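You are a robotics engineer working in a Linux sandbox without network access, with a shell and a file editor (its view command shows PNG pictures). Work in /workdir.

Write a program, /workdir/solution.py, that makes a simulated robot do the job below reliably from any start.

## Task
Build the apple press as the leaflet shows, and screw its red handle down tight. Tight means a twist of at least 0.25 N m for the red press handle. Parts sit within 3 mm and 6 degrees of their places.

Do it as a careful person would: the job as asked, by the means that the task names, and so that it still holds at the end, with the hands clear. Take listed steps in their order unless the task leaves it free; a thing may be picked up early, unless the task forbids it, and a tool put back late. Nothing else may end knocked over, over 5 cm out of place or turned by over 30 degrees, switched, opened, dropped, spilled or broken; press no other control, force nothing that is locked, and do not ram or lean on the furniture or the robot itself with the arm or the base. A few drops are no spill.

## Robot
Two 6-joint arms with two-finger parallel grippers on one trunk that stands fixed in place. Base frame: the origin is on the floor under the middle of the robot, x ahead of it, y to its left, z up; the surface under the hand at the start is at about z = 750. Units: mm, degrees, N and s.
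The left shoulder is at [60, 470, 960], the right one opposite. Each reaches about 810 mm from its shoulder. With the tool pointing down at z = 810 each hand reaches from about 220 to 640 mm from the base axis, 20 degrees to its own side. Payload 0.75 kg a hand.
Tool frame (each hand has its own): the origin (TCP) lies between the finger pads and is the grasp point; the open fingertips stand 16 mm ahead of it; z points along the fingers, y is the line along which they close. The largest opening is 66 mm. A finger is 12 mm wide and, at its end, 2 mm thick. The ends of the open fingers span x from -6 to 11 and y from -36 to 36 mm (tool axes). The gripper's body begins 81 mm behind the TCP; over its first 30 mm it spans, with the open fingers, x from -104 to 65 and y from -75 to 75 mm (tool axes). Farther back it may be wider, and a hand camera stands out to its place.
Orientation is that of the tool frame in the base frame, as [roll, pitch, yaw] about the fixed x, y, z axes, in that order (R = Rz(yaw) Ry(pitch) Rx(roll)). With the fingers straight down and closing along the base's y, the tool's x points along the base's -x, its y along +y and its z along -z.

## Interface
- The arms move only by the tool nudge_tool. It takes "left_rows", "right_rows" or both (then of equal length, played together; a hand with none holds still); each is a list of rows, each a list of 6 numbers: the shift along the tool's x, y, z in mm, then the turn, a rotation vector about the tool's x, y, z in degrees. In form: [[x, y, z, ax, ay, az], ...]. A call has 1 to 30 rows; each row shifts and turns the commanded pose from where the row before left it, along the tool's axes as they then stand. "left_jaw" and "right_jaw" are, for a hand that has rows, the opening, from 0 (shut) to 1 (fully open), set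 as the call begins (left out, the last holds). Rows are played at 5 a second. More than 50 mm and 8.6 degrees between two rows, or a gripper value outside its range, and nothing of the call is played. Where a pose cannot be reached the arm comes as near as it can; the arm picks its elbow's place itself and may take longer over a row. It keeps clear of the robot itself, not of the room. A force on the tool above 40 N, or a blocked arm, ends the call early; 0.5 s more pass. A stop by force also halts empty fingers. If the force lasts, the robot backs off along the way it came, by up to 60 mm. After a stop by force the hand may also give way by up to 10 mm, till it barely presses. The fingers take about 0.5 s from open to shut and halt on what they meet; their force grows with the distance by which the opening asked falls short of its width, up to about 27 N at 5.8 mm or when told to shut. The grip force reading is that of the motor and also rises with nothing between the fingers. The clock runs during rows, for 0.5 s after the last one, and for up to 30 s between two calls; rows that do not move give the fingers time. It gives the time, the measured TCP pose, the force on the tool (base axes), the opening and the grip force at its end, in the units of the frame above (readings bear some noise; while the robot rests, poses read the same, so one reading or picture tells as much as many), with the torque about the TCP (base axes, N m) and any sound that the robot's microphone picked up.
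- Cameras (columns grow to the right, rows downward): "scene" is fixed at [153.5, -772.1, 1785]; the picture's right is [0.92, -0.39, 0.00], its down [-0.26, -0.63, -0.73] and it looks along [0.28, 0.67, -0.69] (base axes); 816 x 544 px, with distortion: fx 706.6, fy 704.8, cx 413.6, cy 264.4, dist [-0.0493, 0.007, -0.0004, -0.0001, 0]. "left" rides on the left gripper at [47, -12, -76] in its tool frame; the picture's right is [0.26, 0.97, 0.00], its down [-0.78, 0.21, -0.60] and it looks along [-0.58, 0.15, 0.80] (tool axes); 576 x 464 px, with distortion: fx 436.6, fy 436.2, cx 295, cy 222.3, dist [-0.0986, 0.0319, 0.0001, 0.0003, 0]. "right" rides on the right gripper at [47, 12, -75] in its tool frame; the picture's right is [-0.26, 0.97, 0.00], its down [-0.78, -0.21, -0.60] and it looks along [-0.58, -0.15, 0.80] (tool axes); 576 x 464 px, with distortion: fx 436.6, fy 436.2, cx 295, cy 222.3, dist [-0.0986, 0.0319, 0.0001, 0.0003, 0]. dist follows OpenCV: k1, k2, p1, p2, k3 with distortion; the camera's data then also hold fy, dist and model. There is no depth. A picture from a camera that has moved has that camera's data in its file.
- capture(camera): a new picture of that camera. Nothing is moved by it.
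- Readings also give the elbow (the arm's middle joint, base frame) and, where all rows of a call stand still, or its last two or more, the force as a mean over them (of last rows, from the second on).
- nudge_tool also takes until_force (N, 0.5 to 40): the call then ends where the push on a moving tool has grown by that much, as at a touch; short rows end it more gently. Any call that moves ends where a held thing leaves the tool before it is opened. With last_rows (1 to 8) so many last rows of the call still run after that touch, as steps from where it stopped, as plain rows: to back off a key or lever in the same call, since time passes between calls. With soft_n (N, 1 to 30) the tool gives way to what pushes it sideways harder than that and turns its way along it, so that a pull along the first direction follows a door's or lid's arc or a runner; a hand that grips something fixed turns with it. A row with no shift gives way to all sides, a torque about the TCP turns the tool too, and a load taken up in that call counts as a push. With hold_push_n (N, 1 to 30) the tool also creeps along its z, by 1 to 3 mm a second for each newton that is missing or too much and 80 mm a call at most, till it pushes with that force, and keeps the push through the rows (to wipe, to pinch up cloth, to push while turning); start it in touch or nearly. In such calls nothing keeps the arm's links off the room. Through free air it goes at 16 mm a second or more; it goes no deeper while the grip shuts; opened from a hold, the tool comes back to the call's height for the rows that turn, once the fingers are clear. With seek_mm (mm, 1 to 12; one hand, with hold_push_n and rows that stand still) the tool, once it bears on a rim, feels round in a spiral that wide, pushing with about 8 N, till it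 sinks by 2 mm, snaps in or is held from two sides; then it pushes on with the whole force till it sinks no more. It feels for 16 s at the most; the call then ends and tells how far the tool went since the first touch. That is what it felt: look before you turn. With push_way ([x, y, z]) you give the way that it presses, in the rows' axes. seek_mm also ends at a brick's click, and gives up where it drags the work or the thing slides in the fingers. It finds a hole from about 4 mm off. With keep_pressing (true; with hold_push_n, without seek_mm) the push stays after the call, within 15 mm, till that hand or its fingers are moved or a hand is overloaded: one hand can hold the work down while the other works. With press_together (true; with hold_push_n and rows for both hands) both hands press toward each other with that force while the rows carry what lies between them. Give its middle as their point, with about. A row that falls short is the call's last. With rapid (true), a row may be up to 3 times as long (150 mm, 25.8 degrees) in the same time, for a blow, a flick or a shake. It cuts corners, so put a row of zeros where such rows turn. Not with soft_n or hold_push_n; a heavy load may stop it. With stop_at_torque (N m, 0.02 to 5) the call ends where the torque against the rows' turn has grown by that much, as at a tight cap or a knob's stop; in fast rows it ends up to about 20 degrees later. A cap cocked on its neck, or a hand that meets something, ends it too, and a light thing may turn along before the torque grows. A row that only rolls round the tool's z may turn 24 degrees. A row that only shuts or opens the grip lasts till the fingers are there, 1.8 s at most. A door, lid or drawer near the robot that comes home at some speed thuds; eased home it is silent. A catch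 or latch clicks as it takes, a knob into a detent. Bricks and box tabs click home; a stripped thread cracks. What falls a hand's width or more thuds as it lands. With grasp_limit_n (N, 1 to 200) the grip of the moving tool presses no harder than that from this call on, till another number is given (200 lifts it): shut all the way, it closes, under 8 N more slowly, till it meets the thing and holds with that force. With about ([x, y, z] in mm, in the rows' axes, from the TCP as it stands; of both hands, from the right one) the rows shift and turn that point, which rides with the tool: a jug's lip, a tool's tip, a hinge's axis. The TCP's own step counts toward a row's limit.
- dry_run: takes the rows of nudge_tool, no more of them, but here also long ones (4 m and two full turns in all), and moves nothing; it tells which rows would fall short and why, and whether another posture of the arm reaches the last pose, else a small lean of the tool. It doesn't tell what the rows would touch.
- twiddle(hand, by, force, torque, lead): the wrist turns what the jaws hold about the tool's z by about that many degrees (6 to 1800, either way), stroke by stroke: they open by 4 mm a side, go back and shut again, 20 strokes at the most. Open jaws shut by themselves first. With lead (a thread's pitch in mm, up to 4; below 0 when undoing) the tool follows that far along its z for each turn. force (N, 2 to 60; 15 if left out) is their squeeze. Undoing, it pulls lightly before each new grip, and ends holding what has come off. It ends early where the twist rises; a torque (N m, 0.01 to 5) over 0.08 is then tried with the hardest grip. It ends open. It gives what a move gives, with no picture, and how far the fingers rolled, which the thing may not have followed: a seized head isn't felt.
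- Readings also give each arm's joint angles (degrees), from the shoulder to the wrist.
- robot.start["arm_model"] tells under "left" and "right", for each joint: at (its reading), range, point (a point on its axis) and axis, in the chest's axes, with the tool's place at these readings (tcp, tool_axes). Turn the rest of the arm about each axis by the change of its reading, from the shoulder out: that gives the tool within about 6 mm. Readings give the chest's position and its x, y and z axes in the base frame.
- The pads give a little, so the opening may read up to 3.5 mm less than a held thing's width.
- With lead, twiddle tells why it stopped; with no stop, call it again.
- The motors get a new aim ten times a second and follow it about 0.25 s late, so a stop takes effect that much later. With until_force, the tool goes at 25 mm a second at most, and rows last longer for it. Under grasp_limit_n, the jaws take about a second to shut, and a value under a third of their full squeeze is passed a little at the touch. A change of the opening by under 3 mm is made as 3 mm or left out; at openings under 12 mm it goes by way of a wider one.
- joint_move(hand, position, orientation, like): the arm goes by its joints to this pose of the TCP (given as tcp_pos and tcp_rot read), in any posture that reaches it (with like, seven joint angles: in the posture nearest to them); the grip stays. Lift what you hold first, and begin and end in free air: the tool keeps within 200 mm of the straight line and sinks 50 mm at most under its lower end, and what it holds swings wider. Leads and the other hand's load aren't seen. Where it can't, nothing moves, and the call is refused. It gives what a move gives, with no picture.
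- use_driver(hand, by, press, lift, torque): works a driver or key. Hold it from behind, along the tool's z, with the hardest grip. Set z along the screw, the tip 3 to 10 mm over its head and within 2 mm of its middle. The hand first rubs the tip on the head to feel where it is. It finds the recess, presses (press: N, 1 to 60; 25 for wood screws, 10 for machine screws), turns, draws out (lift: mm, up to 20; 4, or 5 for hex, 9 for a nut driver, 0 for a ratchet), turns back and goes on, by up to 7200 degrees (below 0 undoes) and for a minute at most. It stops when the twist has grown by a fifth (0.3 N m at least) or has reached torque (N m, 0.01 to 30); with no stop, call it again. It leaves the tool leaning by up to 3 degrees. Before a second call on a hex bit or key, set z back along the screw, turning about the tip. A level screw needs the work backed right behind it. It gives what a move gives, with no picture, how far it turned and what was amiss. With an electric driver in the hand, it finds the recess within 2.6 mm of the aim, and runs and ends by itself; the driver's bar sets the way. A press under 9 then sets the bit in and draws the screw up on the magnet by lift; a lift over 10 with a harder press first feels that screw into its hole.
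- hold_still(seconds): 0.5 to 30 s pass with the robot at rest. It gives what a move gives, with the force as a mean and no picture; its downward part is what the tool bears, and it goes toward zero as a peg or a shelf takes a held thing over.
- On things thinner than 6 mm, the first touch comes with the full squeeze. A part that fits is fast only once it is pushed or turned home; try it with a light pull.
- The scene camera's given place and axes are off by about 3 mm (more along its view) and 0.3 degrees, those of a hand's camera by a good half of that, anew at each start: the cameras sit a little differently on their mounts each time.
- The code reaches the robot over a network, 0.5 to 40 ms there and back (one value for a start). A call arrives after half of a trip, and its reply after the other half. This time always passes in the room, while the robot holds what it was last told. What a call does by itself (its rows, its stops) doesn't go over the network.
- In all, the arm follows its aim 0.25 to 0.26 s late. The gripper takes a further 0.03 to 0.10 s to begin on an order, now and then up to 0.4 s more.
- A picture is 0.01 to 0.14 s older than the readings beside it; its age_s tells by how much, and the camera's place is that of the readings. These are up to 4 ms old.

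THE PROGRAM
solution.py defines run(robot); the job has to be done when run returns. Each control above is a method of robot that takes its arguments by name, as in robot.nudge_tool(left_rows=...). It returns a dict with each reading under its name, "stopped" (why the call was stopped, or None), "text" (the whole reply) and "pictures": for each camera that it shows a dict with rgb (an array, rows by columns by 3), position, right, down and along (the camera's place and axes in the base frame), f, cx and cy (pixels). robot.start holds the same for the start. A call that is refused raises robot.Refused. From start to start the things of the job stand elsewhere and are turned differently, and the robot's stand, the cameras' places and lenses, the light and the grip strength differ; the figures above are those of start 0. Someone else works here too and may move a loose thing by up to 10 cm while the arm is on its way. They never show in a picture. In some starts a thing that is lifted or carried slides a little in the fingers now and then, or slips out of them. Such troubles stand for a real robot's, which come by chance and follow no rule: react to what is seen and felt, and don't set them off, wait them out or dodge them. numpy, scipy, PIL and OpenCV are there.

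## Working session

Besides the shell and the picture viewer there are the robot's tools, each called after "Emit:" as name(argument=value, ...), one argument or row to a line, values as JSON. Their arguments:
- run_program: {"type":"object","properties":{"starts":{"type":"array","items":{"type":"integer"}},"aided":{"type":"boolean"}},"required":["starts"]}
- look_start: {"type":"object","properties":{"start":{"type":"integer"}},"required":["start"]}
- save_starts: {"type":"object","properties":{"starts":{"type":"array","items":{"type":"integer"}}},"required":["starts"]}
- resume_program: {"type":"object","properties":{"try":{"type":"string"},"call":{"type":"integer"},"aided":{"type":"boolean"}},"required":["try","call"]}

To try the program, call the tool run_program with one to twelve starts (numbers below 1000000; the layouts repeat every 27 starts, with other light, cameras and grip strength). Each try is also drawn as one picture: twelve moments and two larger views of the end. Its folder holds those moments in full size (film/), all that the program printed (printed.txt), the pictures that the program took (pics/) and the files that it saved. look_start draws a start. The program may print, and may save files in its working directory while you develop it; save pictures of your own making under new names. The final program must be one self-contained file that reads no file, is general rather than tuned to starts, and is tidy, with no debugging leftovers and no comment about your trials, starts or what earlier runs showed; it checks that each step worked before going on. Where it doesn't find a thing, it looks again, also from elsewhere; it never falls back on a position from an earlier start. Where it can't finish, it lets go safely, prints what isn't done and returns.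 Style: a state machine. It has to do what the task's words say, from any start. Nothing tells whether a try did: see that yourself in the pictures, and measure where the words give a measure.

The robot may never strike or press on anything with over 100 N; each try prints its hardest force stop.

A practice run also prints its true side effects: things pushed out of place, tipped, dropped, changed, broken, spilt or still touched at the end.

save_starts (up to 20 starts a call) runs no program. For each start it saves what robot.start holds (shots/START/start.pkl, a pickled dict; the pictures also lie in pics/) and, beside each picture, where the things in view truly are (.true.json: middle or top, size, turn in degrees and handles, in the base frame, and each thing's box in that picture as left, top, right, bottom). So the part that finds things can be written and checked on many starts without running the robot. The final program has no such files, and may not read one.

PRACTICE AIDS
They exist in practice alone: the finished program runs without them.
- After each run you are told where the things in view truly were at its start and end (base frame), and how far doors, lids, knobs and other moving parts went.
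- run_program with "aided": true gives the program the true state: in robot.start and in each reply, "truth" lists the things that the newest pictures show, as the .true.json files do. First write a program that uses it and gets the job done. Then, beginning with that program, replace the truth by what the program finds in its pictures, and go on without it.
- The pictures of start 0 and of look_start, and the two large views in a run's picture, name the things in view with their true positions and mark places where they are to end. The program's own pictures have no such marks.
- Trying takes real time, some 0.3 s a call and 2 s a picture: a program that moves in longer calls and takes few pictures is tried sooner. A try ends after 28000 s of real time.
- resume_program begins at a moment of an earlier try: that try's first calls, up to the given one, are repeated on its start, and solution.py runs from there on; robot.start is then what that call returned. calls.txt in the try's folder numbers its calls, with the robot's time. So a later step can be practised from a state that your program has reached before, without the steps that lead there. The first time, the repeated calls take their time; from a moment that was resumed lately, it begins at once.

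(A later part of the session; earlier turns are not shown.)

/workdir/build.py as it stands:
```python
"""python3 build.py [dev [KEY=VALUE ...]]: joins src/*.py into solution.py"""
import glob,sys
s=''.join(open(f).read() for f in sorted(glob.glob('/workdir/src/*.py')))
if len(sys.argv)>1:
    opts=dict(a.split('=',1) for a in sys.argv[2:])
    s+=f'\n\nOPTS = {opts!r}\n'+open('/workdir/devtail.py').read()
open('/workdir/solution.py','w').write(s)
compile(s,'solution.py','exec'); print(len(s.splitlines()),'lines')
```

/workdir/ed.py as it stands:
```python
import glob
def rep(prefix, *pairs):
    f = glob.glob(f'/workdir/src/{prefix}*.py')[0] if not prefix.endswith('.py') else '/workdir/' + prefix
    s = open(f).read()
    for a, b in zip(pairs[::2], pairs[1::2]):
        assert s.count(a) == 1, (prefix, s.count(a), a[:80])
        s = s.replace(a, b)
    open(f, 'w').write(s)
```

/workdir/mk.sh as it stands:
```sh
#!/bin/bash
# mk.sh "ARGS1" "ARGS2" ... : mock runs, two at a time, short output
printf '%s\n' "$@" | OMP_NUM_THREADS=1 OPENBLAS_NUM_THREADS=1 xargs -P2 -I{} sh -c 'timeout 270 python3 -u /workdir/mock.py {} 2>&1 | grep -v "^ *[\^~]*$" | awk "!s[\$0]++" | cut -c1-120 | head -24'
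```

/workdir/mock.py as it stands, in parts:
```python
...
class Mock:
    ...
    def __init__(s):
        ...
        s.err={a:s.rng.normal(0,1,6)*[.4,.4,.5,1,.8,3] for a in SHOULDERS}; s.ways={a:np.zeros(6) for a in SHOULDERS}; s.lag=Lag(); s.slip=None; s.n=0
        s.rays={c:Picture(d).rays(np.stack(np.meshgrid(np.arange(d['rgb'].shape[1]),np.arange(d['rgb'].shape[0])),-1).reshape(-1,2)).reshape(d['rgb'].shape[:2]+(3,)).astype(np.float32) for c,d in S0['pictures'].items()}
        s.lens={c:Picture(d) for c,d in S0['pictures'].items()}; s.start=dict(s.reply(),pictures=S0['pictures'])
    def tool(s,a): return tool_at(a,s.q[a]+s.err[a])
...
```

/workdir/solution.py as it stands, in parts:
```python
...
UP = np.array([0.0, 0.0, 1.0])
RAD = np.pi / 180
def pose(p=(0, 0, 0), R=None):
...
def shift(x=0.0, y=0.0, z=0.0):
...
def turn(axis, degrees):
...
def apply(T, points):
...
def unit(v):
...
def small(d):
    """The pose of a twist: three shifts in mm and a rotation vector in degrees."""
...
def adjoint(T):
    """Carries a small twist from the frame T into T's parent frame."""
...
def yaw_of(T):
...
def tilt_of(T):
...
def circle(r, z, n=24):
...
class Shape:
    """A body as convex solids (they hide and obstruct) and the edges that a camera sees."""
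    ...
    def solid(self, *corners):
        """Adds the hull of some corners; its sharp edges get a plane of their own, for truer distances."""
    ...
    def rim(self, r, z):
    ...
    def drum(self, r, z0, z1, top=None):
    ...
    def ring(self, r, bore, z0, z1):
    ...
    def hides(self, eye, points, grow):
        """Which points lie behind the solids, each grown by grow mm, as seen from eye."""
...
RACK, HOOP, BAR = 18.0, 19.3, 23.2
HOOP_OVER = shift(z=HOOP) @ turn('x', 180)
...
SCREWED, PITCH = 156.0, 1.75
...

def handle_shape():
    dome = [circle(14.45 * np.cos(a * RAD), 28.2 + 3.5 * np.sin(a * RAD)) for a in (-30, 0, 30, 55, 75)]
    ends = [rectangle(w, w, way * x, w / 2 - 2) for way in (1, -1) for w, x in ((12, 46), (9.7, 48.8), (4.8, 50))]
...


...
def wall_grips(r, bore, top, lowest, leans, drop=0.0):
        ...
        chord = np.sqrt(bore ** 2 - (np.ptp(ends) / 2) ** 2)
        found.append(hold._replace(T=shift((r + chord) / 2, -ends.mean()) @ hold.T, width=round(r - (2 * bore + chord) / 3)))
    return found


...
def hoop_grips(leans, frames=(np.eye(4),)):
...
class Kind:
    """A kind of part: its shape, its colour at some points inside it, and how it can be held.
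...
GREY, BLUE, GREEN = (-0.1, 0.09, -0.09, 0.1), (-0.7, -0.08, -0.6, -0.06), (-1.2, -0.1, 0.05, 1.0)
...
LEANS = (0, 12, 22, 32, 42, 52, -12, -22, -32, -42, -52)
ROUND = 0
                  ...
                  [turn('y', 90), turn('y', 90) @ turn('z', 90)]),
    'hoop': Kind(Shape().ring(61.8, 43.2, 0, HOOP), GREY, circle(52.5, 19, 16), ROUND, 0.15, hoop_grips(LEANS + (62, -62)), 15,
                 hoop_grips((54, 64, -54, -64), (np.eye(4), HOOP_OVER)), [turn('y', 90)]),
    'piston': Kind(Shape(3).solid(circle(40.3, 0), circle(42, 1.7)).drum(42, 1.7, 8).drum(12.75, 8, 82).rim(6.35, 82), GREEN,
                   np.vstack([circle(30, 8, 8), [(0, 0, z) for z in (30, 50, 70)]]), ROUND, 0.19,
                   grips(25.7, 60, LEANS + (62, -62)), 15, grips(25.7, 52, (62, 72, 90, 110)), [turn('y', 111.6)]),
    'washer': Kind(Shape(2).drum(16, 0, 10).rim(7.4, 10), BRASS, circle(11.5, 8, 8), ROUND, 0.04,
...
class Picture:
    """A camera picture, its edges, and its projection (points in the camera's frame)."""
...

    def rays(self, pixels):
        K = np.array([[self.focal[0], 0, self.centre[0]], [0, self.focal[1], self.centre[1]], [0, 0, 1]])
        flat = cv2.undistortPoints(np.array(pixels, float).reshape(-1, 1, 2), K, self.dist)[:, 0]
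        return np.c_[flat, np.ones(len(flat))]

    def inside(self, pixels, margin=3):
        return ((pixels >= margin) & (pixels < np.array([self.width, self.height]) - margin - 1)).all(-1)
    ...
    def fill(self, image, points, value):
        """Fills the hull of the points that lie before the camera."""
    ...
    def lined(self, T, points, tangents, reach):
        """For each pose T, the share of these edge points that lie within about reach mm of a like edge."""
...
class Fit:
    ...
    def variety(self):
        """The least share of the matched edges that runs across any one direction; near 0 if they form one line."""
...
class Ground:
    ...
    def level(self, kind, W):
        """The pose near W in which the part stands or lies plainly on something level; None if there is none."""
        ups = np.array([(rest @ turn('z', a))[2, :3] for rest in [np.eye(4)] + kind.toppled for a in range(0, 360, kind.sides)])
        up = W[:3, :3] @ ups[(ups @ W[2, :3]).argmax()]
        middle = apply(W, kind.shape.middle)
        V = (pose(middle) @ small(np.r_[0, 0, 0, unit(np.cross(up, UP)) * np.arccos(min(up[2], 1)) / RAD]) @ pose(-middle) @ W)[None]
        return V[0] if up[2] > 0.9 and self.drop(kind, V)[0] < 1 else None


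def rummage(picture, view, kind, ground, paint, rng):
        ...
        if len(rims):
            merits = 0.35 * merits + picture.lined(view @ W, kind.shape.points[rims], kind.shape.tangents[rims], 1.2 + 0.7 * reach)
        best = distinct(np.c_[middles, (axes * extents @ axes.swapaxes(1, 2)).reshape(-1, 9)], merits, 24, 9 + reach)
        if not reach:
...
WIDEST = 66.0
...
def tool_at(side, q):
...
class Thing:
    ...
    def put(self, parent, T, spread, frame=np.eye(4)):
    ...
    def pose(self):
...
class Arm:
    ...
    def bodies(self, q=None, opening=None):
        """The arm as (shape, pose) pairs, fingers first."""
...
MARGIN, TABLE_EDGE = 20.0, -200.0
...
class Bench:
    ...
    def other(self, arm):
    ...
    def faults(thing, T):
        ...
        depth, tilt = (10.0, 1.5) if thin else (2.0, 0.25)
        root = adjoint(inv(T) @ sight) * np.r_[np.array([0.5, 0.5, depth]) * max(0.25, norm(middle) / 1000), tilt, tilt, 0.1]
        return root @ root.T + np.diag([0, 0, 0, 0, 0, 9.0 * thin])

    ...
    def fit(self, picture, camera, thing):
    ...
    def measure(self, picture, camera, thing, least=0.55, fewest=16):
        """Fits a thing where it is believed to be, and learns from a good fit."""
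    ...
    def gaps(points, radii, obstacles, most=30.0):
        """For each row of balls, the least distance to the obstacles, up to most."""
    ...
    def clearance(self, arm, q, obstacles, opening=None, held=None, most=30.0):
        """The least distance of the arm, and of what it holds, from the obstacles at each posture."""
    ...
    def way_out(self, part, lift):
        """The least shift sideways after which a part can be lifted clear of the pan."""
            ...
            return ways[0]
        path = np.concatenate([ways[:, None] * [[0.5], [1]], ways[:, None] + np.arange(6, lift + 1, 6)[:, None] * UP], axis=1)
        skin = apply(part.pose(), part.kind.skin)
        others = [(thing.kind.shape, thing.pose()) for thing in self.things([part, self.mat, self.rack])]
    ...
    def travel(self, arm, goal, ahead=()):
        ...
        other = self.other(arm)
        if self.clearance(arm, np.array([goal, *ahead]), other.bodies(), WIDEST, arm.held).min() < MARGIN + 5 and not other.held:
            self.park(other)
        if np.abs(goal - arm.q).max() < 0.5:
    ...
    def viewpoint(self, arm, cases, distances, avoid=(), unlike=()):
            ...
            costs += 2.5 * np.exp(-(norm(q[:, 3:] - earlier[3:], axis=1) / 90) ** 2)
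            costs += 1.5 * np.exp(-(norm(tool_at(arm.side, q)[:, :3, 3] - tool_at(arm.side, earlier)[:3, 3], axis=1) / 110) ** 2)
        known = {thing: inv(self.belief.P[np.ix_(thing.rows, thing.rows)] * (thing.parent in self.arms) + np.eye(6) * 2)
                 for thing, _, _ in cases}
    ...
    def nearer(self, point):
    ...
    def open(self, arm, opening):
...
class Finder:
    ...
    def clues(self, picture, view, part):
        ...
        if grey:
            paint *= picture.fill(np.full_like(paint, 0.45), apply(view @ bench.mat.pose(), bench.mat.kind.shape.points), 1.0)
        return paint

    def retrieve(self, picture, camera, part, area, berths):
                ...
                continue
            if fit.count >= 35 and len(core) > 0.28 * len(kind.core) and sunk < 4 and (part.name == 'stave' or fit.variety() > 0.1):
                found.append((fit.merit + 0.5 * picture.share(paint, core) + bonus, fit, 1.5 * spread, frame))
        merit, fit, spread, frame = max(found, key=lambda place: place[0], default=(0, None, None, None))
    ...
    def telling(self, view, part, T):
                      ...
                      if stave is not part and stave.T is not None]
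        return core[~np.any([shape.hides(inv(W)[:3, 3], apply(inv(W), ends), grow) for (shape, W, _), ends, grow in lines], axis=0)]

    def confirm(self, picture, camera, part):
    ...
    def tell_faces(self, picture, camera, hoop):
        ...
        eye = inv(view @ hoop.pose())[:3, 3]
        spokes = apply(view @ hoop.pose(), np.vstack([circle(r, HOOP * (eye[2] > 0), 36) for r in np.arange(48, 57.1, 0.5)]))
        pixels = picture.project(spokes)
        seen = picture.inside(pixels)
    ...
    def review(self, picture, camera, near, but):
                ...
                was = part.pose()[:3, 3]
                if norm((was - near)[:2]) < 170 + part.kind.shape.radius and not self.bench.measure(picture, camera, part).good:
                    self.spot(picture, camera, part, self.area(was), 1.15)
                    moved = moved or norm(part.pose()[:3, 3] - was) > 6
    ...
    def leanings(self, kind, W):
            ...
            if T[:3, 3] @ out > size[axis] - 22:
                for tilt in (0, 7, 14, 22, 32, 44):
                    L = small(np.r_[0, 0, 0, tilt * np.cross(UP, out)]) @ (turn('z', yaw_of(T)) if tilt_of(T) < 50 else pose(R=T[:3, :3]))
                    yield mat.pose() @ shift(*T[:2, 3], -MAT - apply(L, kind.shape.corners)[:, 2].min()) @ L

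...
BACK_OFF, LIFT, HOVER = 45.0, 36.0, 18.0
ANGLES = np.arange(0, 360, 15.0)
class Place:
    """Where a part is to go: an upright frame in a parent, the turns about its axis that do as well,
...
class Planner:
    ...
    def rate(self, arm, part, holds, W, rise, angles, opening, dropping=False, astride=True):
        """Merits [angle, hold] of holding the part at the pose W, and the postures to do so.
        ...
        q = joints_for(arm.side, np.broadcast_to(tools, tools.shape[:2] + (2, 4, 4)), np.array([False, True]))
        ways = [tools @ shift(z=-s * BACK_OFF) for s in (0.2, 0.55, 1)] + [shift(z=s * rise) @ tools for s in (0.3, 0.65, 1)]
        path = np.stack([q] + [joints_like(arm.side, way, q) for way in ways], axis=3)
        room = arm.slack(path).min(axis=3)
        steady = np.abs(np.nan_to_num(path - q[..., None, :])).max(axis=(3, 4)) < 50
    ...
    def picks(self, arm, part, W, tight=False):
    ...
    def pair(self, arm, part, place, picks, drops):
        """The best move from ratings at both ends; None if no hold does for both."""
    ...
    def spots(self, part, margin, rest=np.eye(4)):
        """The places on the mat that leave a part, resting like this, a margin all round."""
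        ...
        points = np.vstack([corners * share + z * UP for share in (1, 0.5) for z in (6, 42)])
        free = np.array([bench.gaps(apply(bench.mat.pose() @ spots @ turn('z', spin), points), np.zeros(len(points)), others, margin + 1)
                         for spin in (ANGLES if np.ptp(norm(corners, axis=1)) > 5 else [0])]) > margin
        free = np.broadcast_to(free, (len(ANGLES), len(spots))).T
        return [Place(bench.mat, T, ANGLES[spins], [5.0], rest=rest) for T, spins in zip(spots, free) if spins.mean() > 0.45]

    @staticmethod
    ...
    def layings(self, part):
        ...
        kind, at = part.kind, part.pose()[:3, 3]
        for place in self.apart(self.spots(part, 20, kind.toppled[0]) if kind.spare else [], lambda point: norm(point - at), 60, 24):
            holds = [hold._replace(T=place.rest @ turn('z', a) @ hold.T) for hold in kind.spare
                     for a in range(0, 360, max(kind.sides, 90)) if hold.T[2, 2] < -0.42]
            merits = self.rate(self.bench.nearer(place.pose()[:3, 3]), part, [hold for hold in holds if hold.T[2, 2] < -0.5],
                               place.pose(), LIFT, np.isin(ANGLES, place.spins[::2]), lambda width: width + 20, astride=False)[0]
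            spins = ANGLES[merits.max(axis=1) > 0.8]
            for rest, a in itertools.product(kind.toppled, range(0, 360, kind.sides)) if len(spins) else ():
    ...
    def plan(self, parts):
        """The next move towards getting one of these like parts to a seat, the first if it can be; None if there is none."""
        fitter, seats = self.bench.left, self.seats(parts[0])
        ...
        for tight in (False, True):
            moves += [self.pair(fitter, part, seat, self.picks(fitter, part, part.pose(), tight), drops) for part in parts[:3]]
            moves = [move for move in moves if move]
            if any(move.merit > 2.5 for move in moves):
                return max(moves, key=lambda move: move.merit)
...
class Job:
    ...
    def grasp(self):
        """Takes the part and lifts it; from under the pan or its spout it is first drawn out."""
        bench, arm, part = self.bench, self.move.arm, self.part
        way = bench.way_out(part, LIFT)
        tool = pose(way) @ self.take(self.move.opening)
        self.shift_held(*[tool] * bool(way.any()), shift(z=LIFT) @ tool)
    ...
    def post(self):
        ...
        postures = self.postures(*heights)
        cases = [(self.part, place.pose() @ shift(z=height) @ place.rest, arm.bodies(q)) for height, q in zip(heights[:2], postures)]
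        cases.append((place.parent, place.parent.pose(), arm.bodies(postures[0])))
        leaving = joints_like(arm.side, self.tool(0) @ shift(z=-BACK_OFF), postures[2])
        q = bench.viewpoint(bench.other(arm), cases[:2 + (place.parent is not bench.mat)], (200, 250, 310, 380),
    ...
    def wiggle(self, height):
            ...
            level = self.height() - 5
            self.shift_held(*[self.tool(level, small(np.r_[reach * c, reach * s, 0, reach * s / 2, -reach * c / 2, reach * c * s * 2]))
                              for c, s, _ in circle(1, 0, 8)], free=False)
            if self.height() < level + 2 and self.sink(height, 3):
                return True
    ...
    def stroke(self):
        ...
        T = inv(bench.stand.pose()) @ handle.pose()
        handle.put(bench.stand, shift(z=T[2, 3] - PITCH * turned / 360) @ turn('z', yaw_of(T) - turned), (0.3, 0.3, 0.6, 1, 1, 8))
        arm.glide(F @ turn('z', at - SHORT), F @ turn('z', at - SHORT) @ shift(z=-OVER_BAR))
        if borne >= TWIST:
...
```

```bash
cd /workdir; cat > e1.py <<'EOF'
from ed import rep
RAYS = '''    def rays(self, pixels):
        K = np.array([[self.focal[0], 0, self.centre[0]], [0, self.focal[1], self.centre[1]], [0, 0, 1]])
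        flat = cv2.undistortPoints(np.array(pixels, float).reshape(-1, 1, 2), K, self.dist)[:, 0]
        return np.c_[flat, np.ones(len(flat))]

'''
rep('c_', RAYS, '',
'''        ups = np.array([(rest @ turn('z', a))[2, :3] for rest in [np.eye(4)] + kind.toppled for a in range(0, 360, kind.sides)])
''', '''        ups = np.array([(rest @ turn('z', a))[2, :3] for rest in [np.eye(4)] + kind.toppled
                        for a in range(0, 360, kind.sides)])
''',
'''        V = (pose(middle) @ small(np.r_[0, 0, 0, unit(np.cross(up, UP)) * np.arccos(min(up[2], 1)) / RAD]) @ pose(-middle) @ W)[None]
''', '''        righting = small(np.r_[0, 0, 0, unit(np.cross(up, UP)) * np.arccos(min(up[2], 1)) / RAD])
        V = (pose(middle) @ righting @ pose(-middle) @ W)[None]
''',
'''            merits = 0.35 * merits + picture.lined(view @ W, kind.shape.points[rims], kind.shape.tangents[rims], 1.2 + 0.7 * reach)
''', '''            lined = picture.lined(view @ W, kind.shape.points[rims], kind.shape.tangents[rims], 1.2 + 0.7 * reach)
            merits = 0.35 * merits + lined
''')
m = open('mock.py').read()
m = m.replace("Picture(d).rays(", "_rays(Picture(d), ")
i = m.index('class ')
m = m[:i] + '\n'.join(l[4:] for l in RAYS.replace('def rays', 'def _rays').split('\n')) + '\n' + m[i:]
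open('mock.py', 'w').write(m)
rep('b_', '''        found.append(hold._replace(T=shift((r + chord) / 2, -ends.mean()) @ hold.T, width=round(r - (2 * bore + chord) / 3)))
''', '''        width = round(r - (2 * bore + chord) / 3)
        found.append(hold._replace(T=shift((r + chord) / 2, -ends.mean()) @ hold.T, width=width))
''',
'''    'hoop': Kind(Shape().ring(61.8, 43.2, 0, HOOP), GREY, circle(52.5, 19, 16), ROUND, 0.15, hoop_grips(LEANS + (62, -62)), 15,
                 hoop_grips((54, 64, -54, -64), (np.eye(4), HOOP_OVER)), [turn('y', 90)]),
    'piston': Kind(Shape(3).solid(circle(40.3, 0), circle(42, 1.7)).drum(42, 1.7, 8).drum(12.75, 8, 82).rim(6.35, 82), GREEN,
                   np.vstack([circle(30, 8, 8), [(0, 0, z) for z in (30, 50, 70)]]), ROUND, 0.19,
''', '''    'hoop': Kind(Shape().ring(61.8, 43.2, 0, HOOP), GREY, circle(52.5, 19, 16), ROUND, 0.15,
                 hoop_grips(LEANS + (62, -62)), 15, hoop_grips((54, 64, -54, -64), (np.eye(4), HOOP_OVER)),
                 [turn('y', 90)]),
    'piston': Kind(piston_shape(), GREEN, np.vstack([circle(30, 8, 8), [(0, 0, z) for z in (30, 50, 70)]]), ROUND, 0.19,
''',
'''def handle_shape():
''', '''def piston_shape():
    return Shape(3).solid(circle(40.3, 0), circle(42, 1.7)).drum(42, 1.7, 8).drum(12.75, 8, 82).rim(6.35, 82)


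def handle_shape():
''')
rep('g_', '''        root = adjoint(inv(T) @ sight) * np.r_[np.array([0.5, 0.5, depth]) * max(0.25, norm(middle) / 1000), tilt, tilt, 0.1]
''', '''        spread = np.r_[np.array([0.5, 0.5, depth]) * max(0.25, norm(middle) / 1000), tilt, tilt, 0.1]
        root = adjoint(inv(T) @ sight) * spread
''',
'''        path = np.concatenate([ways[:, None] * [[0.5], [1]], ways[:, None] + np.arange(6, lift + 1, 6)[:, None] * UP], axis=1)
''', '''        rises = np.arange(6, lift + 1, 6)[:, None] * UP
        path = np.concatenate([ways[:, None] * [[0.5], [1]], ways[:, None] + rises], axis=1)
''',
'''        if self.clearance(arm, np.array([goal, *ahead]), other.bodies(), WIDEST, arm.held).min() < MARGIN + 5 and not other.held:
''', '''        gap = self.clearance(arm, np.array([goal, *ahead]), other.bodies(), WIDEST, arm.held).min()
        if gap < MARGIN + 5 and not other.held:
''',
'''            costs += 1.5 * np.exp(-(norm(tool_at(arm.side, q)[:, :3, 3] - tool_at(arm.side, earlier)[:3, 3], axis=1) / 110) ** 2)
''', '''            away = norm(tool_at(arm.side, q)[:, :3, 3] - tool_at(arm.side, earlier)[:3, 3], axis=1)
            costs += 1.5 * np.exp(-(away / 110) ** 2)
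''')
rep('h_', '''            paint *= picture.fill(np.full_like(paint, 0.45), apply(view @ bench.mat.pose(), bench.mat.kind.shape.points), 1.0)
''', '''            mat = apply(view @ bench.mat.pose(), bench.mat.kind.shape.points)
            paint *= picture.fill(np.full_like(paint, 0.45), mat, 1.0)
''',
'''            if fit.count >= 35 and len(core) > 0.28 * len(kind.core) and sunk < 4 and (part.name == 'stave' or fit.variety() > 0.1):
''', '''            in_view = fit.count >= 35 and len(core) > 0.28 * len(kind.core)
            if in_view and sunk < 4 and (part.name == 'stave' or fit.variety() > 0.1):
''',
'''        return core[~np.any([shape.hides(inv(W)[:3, 3], apply(inv(W), ends), grow) for (shape, W, _), ends, grow in lines], axis=0)]
''', '''        hidden = [shape.hides(inv(W)[:3, 3], apply(inv(W), ends), grow) for (shape, W, _), ends, grow in lines]
        return core[~np.any(hidden, axis=0)]
''',
'''        spokes = apply(view @ hoop.pose(), np.vstack([circle(r, HOOP * (eye[2] > 0), 36) for r in np.arange(48, 57.1, 0.5)]))
''', '''        face = np.vstack([circle(r, HOOP * (eye[2] > 0), 36) for r in np.arange(48, 57.1, 0.5)])
        spokes = apply(view @ hoop.pose(), face)
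''',
'''                if norm((was - near)[:2]) < 170 + part.kind.shape.radius and not self.bench.measure(picture, camera, part).good:
''', '''                close = norm((was - near)[:2]) < 170 + part.kind.shape.radius
                if close and not self.bench.measure(picture, camera, part).good:
''',
'''                for tilt in (0, 7, 14, 22, 32, 44):
                    L = small(np.r_[0, 0, 0, tilt * np.cross(UP, out)]) @ (turn('z', yaw_of(T)) if tilt_of(T) < 50 else pose(R=T[:3, :3]))
''', '''                resting = turn('z', yaw_of(T)) if tilt_of(T) < 50 else pose(R=T[:3, :3])
                for tilt in (0, 7, 14, 22, 32, 44):
                    L = small(np.r_[0, 0, 0, tilt * np.cross(UP, out)]) @ resting
''')
rep('i_', '''        ways = [tools @ shift(z=-s * BACK_OFF) for s in (0.2, 0.55, 1)] + [shift(z=s * rise) @ tools for s in (0.3, 0.65, 1)]
''', '''        ways = [tools @ shift(z=-s * BACK_OFF) for s in (0.2, 0.55, 1)]
        ways += [shift(z=s * rise) @ tools for s in (0.3, 0.65, 1)]
''',
'''        free = np.array([bench.gaps(apply(bench.mat.pose() @ spots @ turn('z', spin), points), np.zeros(len(points)), others, margin + 1)
                         for spin in (ANGLES if np.ptp(norm(corners, axis=1)) > 5 else [0])]) > margin
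        free = np.broadcast_to(free, (len(ANGLES), len(spots))).T
        return [Place(bench.mat, T, ANGLES[spins], [5.0], rest=rest) for T, spins in zip(spots, free) if spins.mean() > 0.45]
''', '''        poses, radii = bench.mat.pose() @ spots, np.zeros(len(points))
        free = np.array([bench.gaps(apply(poses @ turn('z', spin), points), radii, others, margin + 1)
                         for spin in (ANGLES if np.ptp(norm(corners, axis=1)) > 5 else [0])]) > margin
        free = np.broadcast_to(free, (len(ANGLES), len(spots))).T
        return [Place(bench.mat, T, ANGLES[spins], [5.0], rest=rest)
                for T, spins in zip(spots, free) if spins.mean() > 0.45]
''',
'''        for place in self.apart(self.spots(part, 20, kind.toppled[0]) if kind.spare else [], lambda point: norm(point - at), 60, 24):
''', '''        spots = self.spots(part, 20, kind.toppled[0]) if kind.spare else []
        for place in self.apart(spots, lambda point: norm(point - at), 60, 24):
''',
'''            merits = self.rate(self.bench.nearer(place.pose()[:3, 3]), part, [hold for hold in holds if hold.T[2, 2] < -0.5],
                               place.pose(), LIFT, np.isin(ANGLES, place.spins[::2]), lambda width: width + 20, astride=False)[0]
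''', '''            steep, W = [hold for hold in holds if hold.T[2, 2] < -0.5], place.pose()
            merits = self.rate(self.bench.nearer(W[:3, 3]), part, steep, W, LIFT, np.isin(ANGLES, place.spins[::2]),
                               lambda width: width + 20, astride=False)[0]
''',
'''"""The next move towards getting one of these like parts to a seat, the first if it can be; None if there is none."""''',
'''"""The next move that brings one of these like parts nearer to a seat; None if there is none."""''',
'''            moves += [self.pair(fitter, part, seat, self.picks(fitter, part, part.pose(), tight), drops) for part in parts[:3]]
''', '''            moves += [self.pair(fitter, part, seat, self.picks(fitter, part, part.pose(), tight), drops)
                      for part in parts[:3]]
''')
rep('j_', '''        bench, arm, part = self.bench, self.move.arm, self.part
        way = bench.way_out(part, LIFT)
''', '''        way = self.bench.way_out(self.part, LIFT)
''',
'''        cases = [(self.part, place.pose() @ shift(z=height) @ place.rest, arm.bodies(q)) for height, q in zip(heights[:2], postures)]
''', '''        cases = [(self.part, place.pose() @ shift(z=height) @ place.rest, arm.bodies(q))
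                 for height, q in zip(heights[:2], postures)]
''',
'''            self.shift_held(*[self.tool(level, small(np.r_[reach * c, reach * s, 0, reach * s / 2, -reach * c / 2, reach * c * s * 2]))
                              for c, s, _ in circle(1, 0, 8)], free=False)
''', '''            offsets = [small(reach * np.r_[c, s, 0, s / 2, -c / 2, 2 * c * s]) for c, s, _ in circle(1, 0, 8)]
            self.shift_held(*[self.tool(level, offset) for offset in offsets], free=False)
''',
'''        handle.put(bench.stand, shift(z=T[2, 3] - PITCH * turned / 360) @ turn('z', yaw_of(T) - turned), (0.3, 0.3, 0.6, 1, 1, 8))
''', '''        T = shift(z=T[2, 3] - PITCH * turned / 360) @ turn('z', yaw_of(T) - turned)
        handle.put(bench.stand, T, (0.3, 0.3, 0.6, 1, 1, 8))
''')
EOF
PYTHONPATH=/workdir python3 e1.py; python3 build.py; awk 'length>124' solution.py | wc -l; ./mk.sh "3 stop=3" "5 skip=14" 
```

```text
2565 lines
0
mock 3 {'stop': '3'}
seated 3 troubles 0 real 53 cpu 53
mock 5 {'skip': '14'}
[320] The press is built and its handle is tight.
seated 18 troubles 0 real 85 cpu 85
```

```bash
cd /workdir; grep -n "throw" mock.py | head -5 | cut -c1-220; ./mk.sh "4 skip=2 stop=3 throw=stave n=1" "7 skip=15 stop=16 throw=piston n=2"; grep -l BUG /workdir/runs/m*/log.txt 2>/dev/null
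```

```text
132:if 'throw' in O:
135:        b=s.bench; name=O['throw']; p=s.part
149:        w[1]=W[j]; m=apply(W[j],k.shape.middle); log('MOCK d throw',m.round(),f'tilt {tilt_of(W[j]):.0f}'); _print(f'[{N[0]}] throw',(m-M.stand[:3,3]).round(),f'tilt {tilt_of(W[j]):.0f}',end='')
mock 4 {'skip': '2', 'stop': '3', 'throw': 'stave', 'n': '1', 'quiet': 1}
[51] throw [-55.   5.  54.] tilt 90seated 3 troubles 0 real 44 cpu 44
mock 7 {'skip': '15', 'stop': '16', 'throw': 'piston', 'n': '2', 'quiet': 1}
[47] throw [  -4. -402.   41.] tilt 0  -> FAILED calls 278 tries 10 true z 0 tilt 0 r 5
[327] throw [  33. -378.   41.] tilt 0seated 16 troubles 4 real 117 cpu 118
```

```bash
cd /workdir; cat ml.sh; ls -dt /tmp/m* runs/m* mock* 2>/dev/null | head; grep -n "chdir\|makedirs" mock.py | cut -c1-200
```

```text
#!/bin/bash
# ml.sh DIR [a b]: digest of a log (mock dir or run folder)
f=$1/log.txt; [ -f $f ] || f=/workdir/runs/$1/log.txt
awk -v a=${2:-0} -v b=${3:-99999} '{n=substr($1,2,length($1)-2)+0; if (n>=a && n<=b) print}' $f | grep -E "PRINT|MOCK d|found|  move|onward|NO LANE|FORCED|shifted|cpu|REFUSED|BUG|${4:-zzzz}" | sed -E 's/\[ +/[/g; s/  +/ /g; s/\. / /g; s/\.\]/]/g' | cut -c1-${5:-115}
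/tmp/mock_7
/tmp/mock_4
/tmp/mock_5
/tmp/mock_3
mock.py
/tmp/mock_17
/tmp/mock_20
/tmp/mock_14
/tmp/mock_15
/tmp/mock_12
8:D=f'/tmp/mock_{I}{O.get("tag","")}'; os.system(f'rm -rf {D}; mkdir -p {D}'); os.chdir(D)
```

```bash
cd /workdir; ./ml.sh /tmp/mock_7 40 330 zzz 150 | head -60
```

```text
[43] cpu 10
[47] MOCK d throw [579 -172 803] tilt 0
[50] found r piston n232 s0.93 [579.4 -171.6 761.2] yaw -156.2 tilt 0.2
[53] == found seated 15 t 60.5
[53] move right piston at [579 -172 761] w25.7 lean 12 merit 5.6 final False rest 0 to [440 -13 780] [30 50 54 -1 64 5] [51 47 55 -1 65 6]
[72] MOCK dropped piston from -14 at [437 -17 780]
[75] found l piston n228 s0.90 [437.1 -17.3 779.9] yaw -135.0 tilt 0.1
[75] shifted piston [5.3 0.7 -0 -0.1 0.1 0 ]
[80] == found seated 15 t 92.7
[80] move left piston at [437 -17 780] w25.7 lean 22 merit 8.1 final True rest 0 to [583 230 826] [-51 45 62 -4 51 11] [-24 33 74 -3 51 8]
[101] MOCK dropped piston from 51 at [578 230 762]
[109] found r piston n39 s0.67 [575.8 232.6 835.8] yaw -105.0 tilt 14.3
[109] shifted piston [-0.7 -7.9 9.8 -0.7 -14.3 0 ]
[114] PRINT check: the piston is not in its place
[185] PRINT search: the piston is not found
[255] PRINT search: the piston is not found
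[325] PRINT search: the piston is not found
[327] MOCK d throw [616 -148 803] tilt 0
[330] found r piston n233 s0.95 [617 -148.9 761.2] yaw -22.8 tilt 0.2
```

```bash
cd /workdir; awk '{n=substr($1,2,length($1)-2)+0; if (n<=102) print}' /tmp/mock_7/log.txt | grep -v "swing\|jaws\|== \|see . stave" | sed -E 's/\[ +/[/g; s/  +/ /g; s/\. / /g; s/\.\]/]/g' | cut -c1-140 | head -120; sed -n 1,60p mock.py | cut -c1-200
```

```text
[5] found s stand n535 s0.80 [584.2 232.7 761.2] yaw 0.1 tilt 0.0
[5] found s mat n196 s0.96 [533.4 227.4 762.2] yaw 0.0 tilt 0.1
[5] found s rack n1126 s0.71 [438.7 -33.2 762.9] yaw 0.0 tilt 0.1
[5] found s pan n353 s0.80 [606.8 431.6 762.7] yaw 178.7 tilt 0.0
[5] found s floor n554 s0.74 [516.5 648.4 762.7] yaw 39.2 tilt 0.1
[5] found s hoop n174 s0.98 [617.6 53.4 762.5] yaw -5.6 tilt 0.1
[5] found s piston n240 s0.86 [545.1 -121.9 762.7] yaw 0.3 tilt 0.1
[5] found s washer n83 s0.88 [412.7 243.7 762.6] yaw -1.0 tilt 0.0
[5] found s handle n118 s0.91 [412.9 355.2 762.6] yaw 100.1 tilt 0.0
[5] cpu 16
[8] see l stand n459 s0.80 u1 d315 OK off [-0.9 3.7 -3.8 3.4 -0.4 -1.8] sd [11.2 15.3 12.2 3.9 1.8 2 ]
[12] see l rack n153 s0.92 u1 d249 OK off [4.7 -0 1.5 -0.2 -0.2 0.4] sd [6.8 3.7 4.3 0.5 0.9 0.9]
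[15] see l stand n398 s0.85 u1 d345 OK off [-1.5 -3 -1.3 -0.2 0.3 -0.3] sd [3.4 4 2.5 0.4 0.6 0.5]
[18] see l rack n143 s0.97 u1 d306 OK off [1.4 0.8 0.4 -0 -0 0 ] sd [1.9 2.7 1.8 0.4 0.4 0.4]
[21] see l stand n460 s0.87 u0 d413 OK off [-0.4 -0 -0.1 0.1 0 -0 ] sd [1.1 1.5 1.3 0.3 0.3 0.3]
[25] see r stand n497 s0.85 u0 d433 OK off [3.9 1.7 8.5 0.4 -0.7 -0.1] sd [22 10.6 17.2 1.7 3.9 2 ]
[28] see r rack n214 s0.94 u1 d249 OK off [-4.4 -1.5 -3.1 -0.3 0.9 0.4] sd [7.1 5.5 5.1 0.8 1.3 0.8]
[32] see r stand n427 s0.89 u1 d407 OK off [-0.5 -0.2 -0.2 -0.2 -0.1 0.1] sd [2.7 1.8 2.3 0.4 0.3 0.4]
[36] see r rack n192 s0.97 u1 d306 OK off [-0.2 0 -0.7 0.1 0.2 -0 ] sd [1.2 1.4 1.2 0.3 0.4 0.3]
[36] see r stand n126 s0.94 u1 d468 OK off [-1.2 0.1 -0 -0 0.1 0.2] sd [1.4 1 1 0.2 0.3 0.3]
[43] see r stand n402 s0.88 u0 d345 OK off [0.1 -0.2 -0.3 -0.1 0 -0.1] sd [1 1.3 1.2 0.3 0.3 0.3]
[43] left [-0.02 0.05 -0.08 -0.85 -0.37 -2.99] [0.11 0.21 0.21 0.14 0.08 0.24] [-0.12 -0.13 0.11 -0 0.01 -0 ]
[43] right [0.01 0.56 -0.28 -0.6 0.4 1.03] [0.08 0.22 0.25 0.12 0.09 0.28] [0.06 -0.02 -0.25 -0.01 -0.02 -0.02]
[43] cpu 10
[47] MOCK d throw [579 -172 803] tilt 0
[50] found r piston n232 s0.93 [579.4 -171.6 761.2] yaw -156.2 tilt 0.2
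[53] see r piston n228 s0.94 u1 d237 OK off [0.4 0.1 0 -0.1 -0 1.3] sd [0.8 0.8 1 0.3 0.4 12 ]
[53] move right piston at [579 -172 761] w25.7 lean 12 merit 5.6 final False rest 0 to [440 -13 780] [30 50 54 -1 64 5] [51 47 55 -1 65 6]
[58] see r piston n129 s0.97 u1 d199 OK off [0.1 -0.4 0.1 0.1 0 -2.4] sd [1 1.4 1.1 0.3 0.4 11.6]
[60] glide r miss [-0 0 -0] [0 0 -0] F [0 0 0] w45.7
[61] glide r miss [-0.1 0.1 -0 ] [0 0 -0] F [0 0 0] w45.7
[63] glide r miss [0.7 -1.9 -0.1] [-0.2 -0 -0.4] F [0 0 0] w24.3
[63] follow r piston n10 from [581 -174 875] to [441 -13 881] zmax 881 xmin 441
[68] see l rack n194 s0.97 u0 d288 OK off [-0.1 0.2 -0.2 0.1 -0.1 -0.1] sd [1.4 1.2 1 0.3 0.3 0.3]
[68] see l piston n205 s0.90 u1 d249 OK off [0.9 0.2 0.5 0.2 0.2 -0 ] sd [4.2 2.4 1.8 1.7 2.8 1.1]
[69] glide r miss [0 0 0] [0 0 -0.1] F [0 0 0] w24.3
[70] glide r miss [-0 0 0] [0 0 -0.1] F [0 0 0] w24.3
[70] height 0.0
[71] glide r miss [-1.8 -3.3 -14.2] [-1 1 -0] F [0 0 0] w24.3
[72] MOCK dropped piston from -14 at [437 -17 780]
[73] glide r miss [0.7 -0.5 0.1] [-0.1 -0.2 -0.1] F [0 0 0] w29.8
[75] see l rack n233 s0.95 u0 d288 OK off [0 0.1 0 0 -0 -0 ] sd [0.2 0.6 0.4 0.3 0.2 0.3]
[75] found l piston n228 s0.90 [437.1 -17.3 779.9] yaw -135.0 tilt 0.1
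[75] shifted piston [5.3 0.7 -0 -0.1 0.1 0 ]
[75] placed [5.3 0.7 -0 -0.1 0.1 0 ]
[80] see r rack n184 s0.89 u1 d254 OK off [0.1 0.1 -0.3 0.1 -0.2 0 ] sd [0.7 0.8 0.8 0.3 0.3 0.2]
[80] see r piston n222 s0.90 u1 d242 OK off [-0.1 -0 -0.3 0.2 -0.1 -0 ] sd [0.6 0.5 0.7 0.4 0.4 4.5]
[80] move left piston at [437 -17 780] w25.7 lean 22 merit 8.1 final True rest 0 to [583 230 826] [-51 45 62 -4 51 11] [-24 33 74 -3 51 8]
[85] see l rack n97 s0.94 u0 d219 OK off [-0.1 0 -0.1 -0 0 -0 ] sd [1 0.8 0.9 0.3 0.3 0.2]
[85] see l piston n106 s0.97 u1 d195 OK off [0.1 -0 -0.3 -0.2 0.1 0 ] sd [0.3 0.5 0.6 0.3 0.3 4.5]
[87] glide l miss [-0.2 -0.1 -0 ] [-0 0 -0.1] F [0 0 0] w45.7
[88] glide l miss [0.3 0.2 -0 ] [0 -0 -0.1] F [0 0 0] w45.7
[90] glide l miss [-1.2 -0.5 -0.1] [0 0.1 -0.1] F [0 0 0] w24.3
[90] follow l piston n14 from [436 -17 895] to [583 230 1033] zmax 1033 xmin 446
[94] see r pan n270 s0.77 u1 d412 OK off [-0.4 -0.2 -0.4 0.1 0.1 0.3] sd [0.9 0.9 1.1 0.4 0.4 0.4]
[94] see r floor n171 s0.74 u7 d410 OK off [-0.7 -1 -0.9 -0.1 0.1 -0.8] sd [0.6 0.7 0.8 0.4 0.4 0.4]
[94] see r stand n145 s0.97 u1 d434 OK off [-0.4 -0.7 0.2 -0.1 0.1 0.1] sd [0.5 0.7 0.7 0.3 0.2 0.2]
[94] see r piston n202 s0.94 u1 d305 OK off [-0.3 0.4 -0.1 -0 -0.1 0 ] sd [2.6 4.1 1.8 2.8 1.8 1.2]
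[95] glide l miss [-0.2 -0.1 0.3] [-0.1 0.1 0.1] F [0 0 0] w24.3
[96] glide l miss [-0.1 -0.1 -0.1] [-0 0 -0] F [0 0 0] w24.3
[97] glide l miss [0.2 0.2 -0.1] [0 -0 0] F [0 0 0] w24.3
[98] glide l miss [0.2 0.3 -0 ] [0.1 -0 0 ] F [0 0 0] w24.3
[99] glide l miss [0 0 -0] [0 -0 0] F [0 0 0] w24.3
[99] height -0.0
[100] glide l miss [-3.3 -0.5 -13 ] [0.4 1.3 -0.2] F [0 0 0] w24.3
[101] MOCK dropped piston from 51 at [578 230 762]
[102] glide l miss [0.2 0.3 0 ] [0.1 -0.1 0.1] F [0 0 0] w29.8
"""mock.py LAYOUT [skip=N] [slip=NAME:K] [move=NAME] : kinematic stand-in for the simulator, to shake out logic errors. Logs to /tmp/mock_LAYOUT/"""
import sys,os,json,pickle,glob,cv2,numpy as np
from dev import start as load_start
I=int(sys.argv[1]); O=dict(a.split('=',1) for a in sys.argv[2:])
S0=load_start(I); TR=json.load(open(f'/workdir/shots/{I}/pics/000_scene.true.json'))['things']
for f in sorted(glob.glob('/workdir/src/*.py')): exec(compile(open(f).read(),f,'exec'))
OPTS=O; exec(compile(open('/workdir/devtail.py').read(),'devtail','exec'))
D=f'/tmp/mock_{I}{O.get("tag","")}'; os.system(f'rm -rf {D}; mkdir -p {D}'); os.chdir(D)
COL=dict(mat=(135,159,181),rack=(118,142,165),stand=(45,75,50),pan=(170,170,170),floor=(45,45,45),stave=(190,145,90),hoop=(215,215,215),piston=(50,90,55),washer=(210,160,30),handle=(200,45,45),arm=(35
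def _rays(self, pixels):
    K = np.array([[self.focal[0], 0, self.centre[0]], [0, self.focal[1], self.centre[1]], [0, 0, 1]])
    flat = cv2.undistortPoints(np.array(pixels, float).reshape(-1, 1, 2), K, self.dist)[:, 0]
    return np.c_[flat, np.ones(len(flat))]


class Mock:
    class Refused(Exception): pass
    def __init__(s):
        s.rng=np.random.default_rng(int(O.get('seed',I))); st=np.array([t['centre'] for t in TR if t['name']=='beech stave']); x,y=st[:,0].min()+170,st[:,1].max()+153
        s.stand=shift(x,y,762); s.rack=shift(x-142.5,y-265.5,762)
        s.W=[['mat',shift(x-48,y-5,762)],['stand',s.stand],['rack',s.rack]]+[['stave',s.rack@T] for T in HOLES]
        dflt=dict(washer=shift(x-170,y+10,762),handle=shift(x-170,y+120,762)@turn('z',I*40),pan=shift(x+40,y+260,762),floor=shift(x-130,y+330,762),hoop=shift(x+30,y-200,762),piston=shift(x,y-350,762))
        for n in dflt:
            t=[t for t in TR if n in t['name'] and n not in('washer','handle')]
            s.W.append([n,shift(*t[0]['centre'][:2],762)@turn('z',t[0]['yaw']-90*(n=='pan'))@shift(-14*(n=='pan')) if t else dflt[n]])
        s.order={a:np.delete(S0[a+'_joint angles'],2)*SIGNS[a] for a in SHOULDERS}; s.q=dict(s.order); s.w={a:66. for a in SHOULDERS}; s.held={}; s.t=0; s.tq=0; s.count={}
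        s.err={a:s.rng.normal(0,1,6)*[.4,.4,.5,1,.8,3] for a in SHOULDERS}; s.ways={a:np.zeros(6) for a in SHOULDERS}; s.lag=Lag(); s.slip=None; s.n=0
        s.rays={c:_rays(Picture(d), np.stack(np.meshgrid(np.arange(d['rgb'].shape[1]),np.arange(d['rgb'].shape[0])),-1).reshape(-1,2)).reshape(d['rgb'].shape[:2]+(3,)).astype(np.float32) for c,d in S0
        s.lens={c:Picture(d) for c,d in S0['pictures'].items()}; s.start=dict(s.reply(),pictures=S0['pictures'])
    def tool(s,a): return tool_at(a,s.q[a]+s.err[a])
    def reply(s,stopped=None):
        r=dict(t=round(s.t,1),stopped=stopped,text='')
        for a in SHOULDERS:
            T=tool_at(a,s.q[a]); r.update({a+'_joint angles':np.insert(s.q[a]*SIGNS[a],2,0),a+'_tcp_pos':T[:3,3],a+'_tcp_rot':Rotation.from_matrix(T[:3,:3]).as_euler('xyz',degrees=True),a+'_gripper_wi
        return r
    def go(s,a,q):
        d=q-s.order[a]; s.ways[a]=np.where(np.abs(d)>.05,np.sign(d),s.ways[a]); s.order[a]=q; L=frames(a,q)
        ld=[(5,s.held[a][1][:3,3],KINDS[s.held[a][0][0]].kg)] if a in s.held else []
        s.q[a]=q+s.lag.at(gravity_torques(L,MASSES),gravity_torques(L,ld),s.ways[a])
        if a in s.held: s.held[a][0][1]=s.tool(a)@s.held[a][1]
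        s.tq=0; h=[w for w in s.W if w[0]=='handle'][0]; T=inv(h[1])@s.tool(a)
        if a=='left' and s.w[a]>60 and norm(T[:2,3])<9 and T[2,3]<BAR+12 and norm((inv(s.stand)@h[1])[:2,3])<1:
            r=wrap(np.degrees(np.arctan2(T[1,0],T[0,0])),180)
            if r<-60:
                h[1]=h[1]@shift(z=PITCH*(r+60)/360)@turn('z',r+60); s.tq=max(0,(762+156-h[1][2,3])/PITCH*360*.035)
    def hold_still(s,seconds): s.t+=seconds; return s.reply()
    def joint_move(s,hand,position,orientation,like):
        s.go(hand,np.delete(like,2)*SIGNS[hand]); s.t+=2
        return s.reply()
    def drop(s,a,wild=False):
        w,_=s.held.pop(a); n,W=w; seats=[]
        if n in END_FOR_END and tilt_of(W)>135: W=w[1]=W@END_FOR_END[n][0]
        if n=='stave': seats=[s.rack@H for H in HOLES]+[s.stand@shift(z=34)@H for H in SLOTS]
        else: seats=[s.stand@shift(z=SEATS[n])]
        seat=min(seats,key=lambda Z:norm((Z-W)[:2,3])); miss=norm((seat-W)[:2,3])
        if miss<5 and not wild and tilt_of(W)<20:
            per=KINDS[n].period if n in('stave',) else 90 if n in('pan','floor') else 0; y=yaw_of(inv(seat)@W)
            w[1]=seat@turn('z',y-wrap(y,per) if per else y); log(f'  MOCK seated {n} miss {miss:.1f} z {W[2,3]-seat[2,3]:.1f}')
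        else:
            R=turn('z',yaw_of(W)) if tilt_of(W)<45 else pose(R=W[:3,:3]); p=W[:3,3].copy()
```

```bash
cd /workdir; tar czf bak/src_1400.tgz src devtail.py mock.py; python3 build.py; cp solution.py bak/final_a.py; grep -n "open(\|pickle\|OPTS\|truth" solution.py; tail -5 solution.py
```

```text
2565 lines
1552:        self.open(arm, min(opening, arm.opening))
1554:        self.open(arm, opening)
1556:    def open(self, arm, opening):
2228:        self.bench.open(arm, opening)


def run(robot):
    job = Job(robot)
    job.run(job.survey)
```

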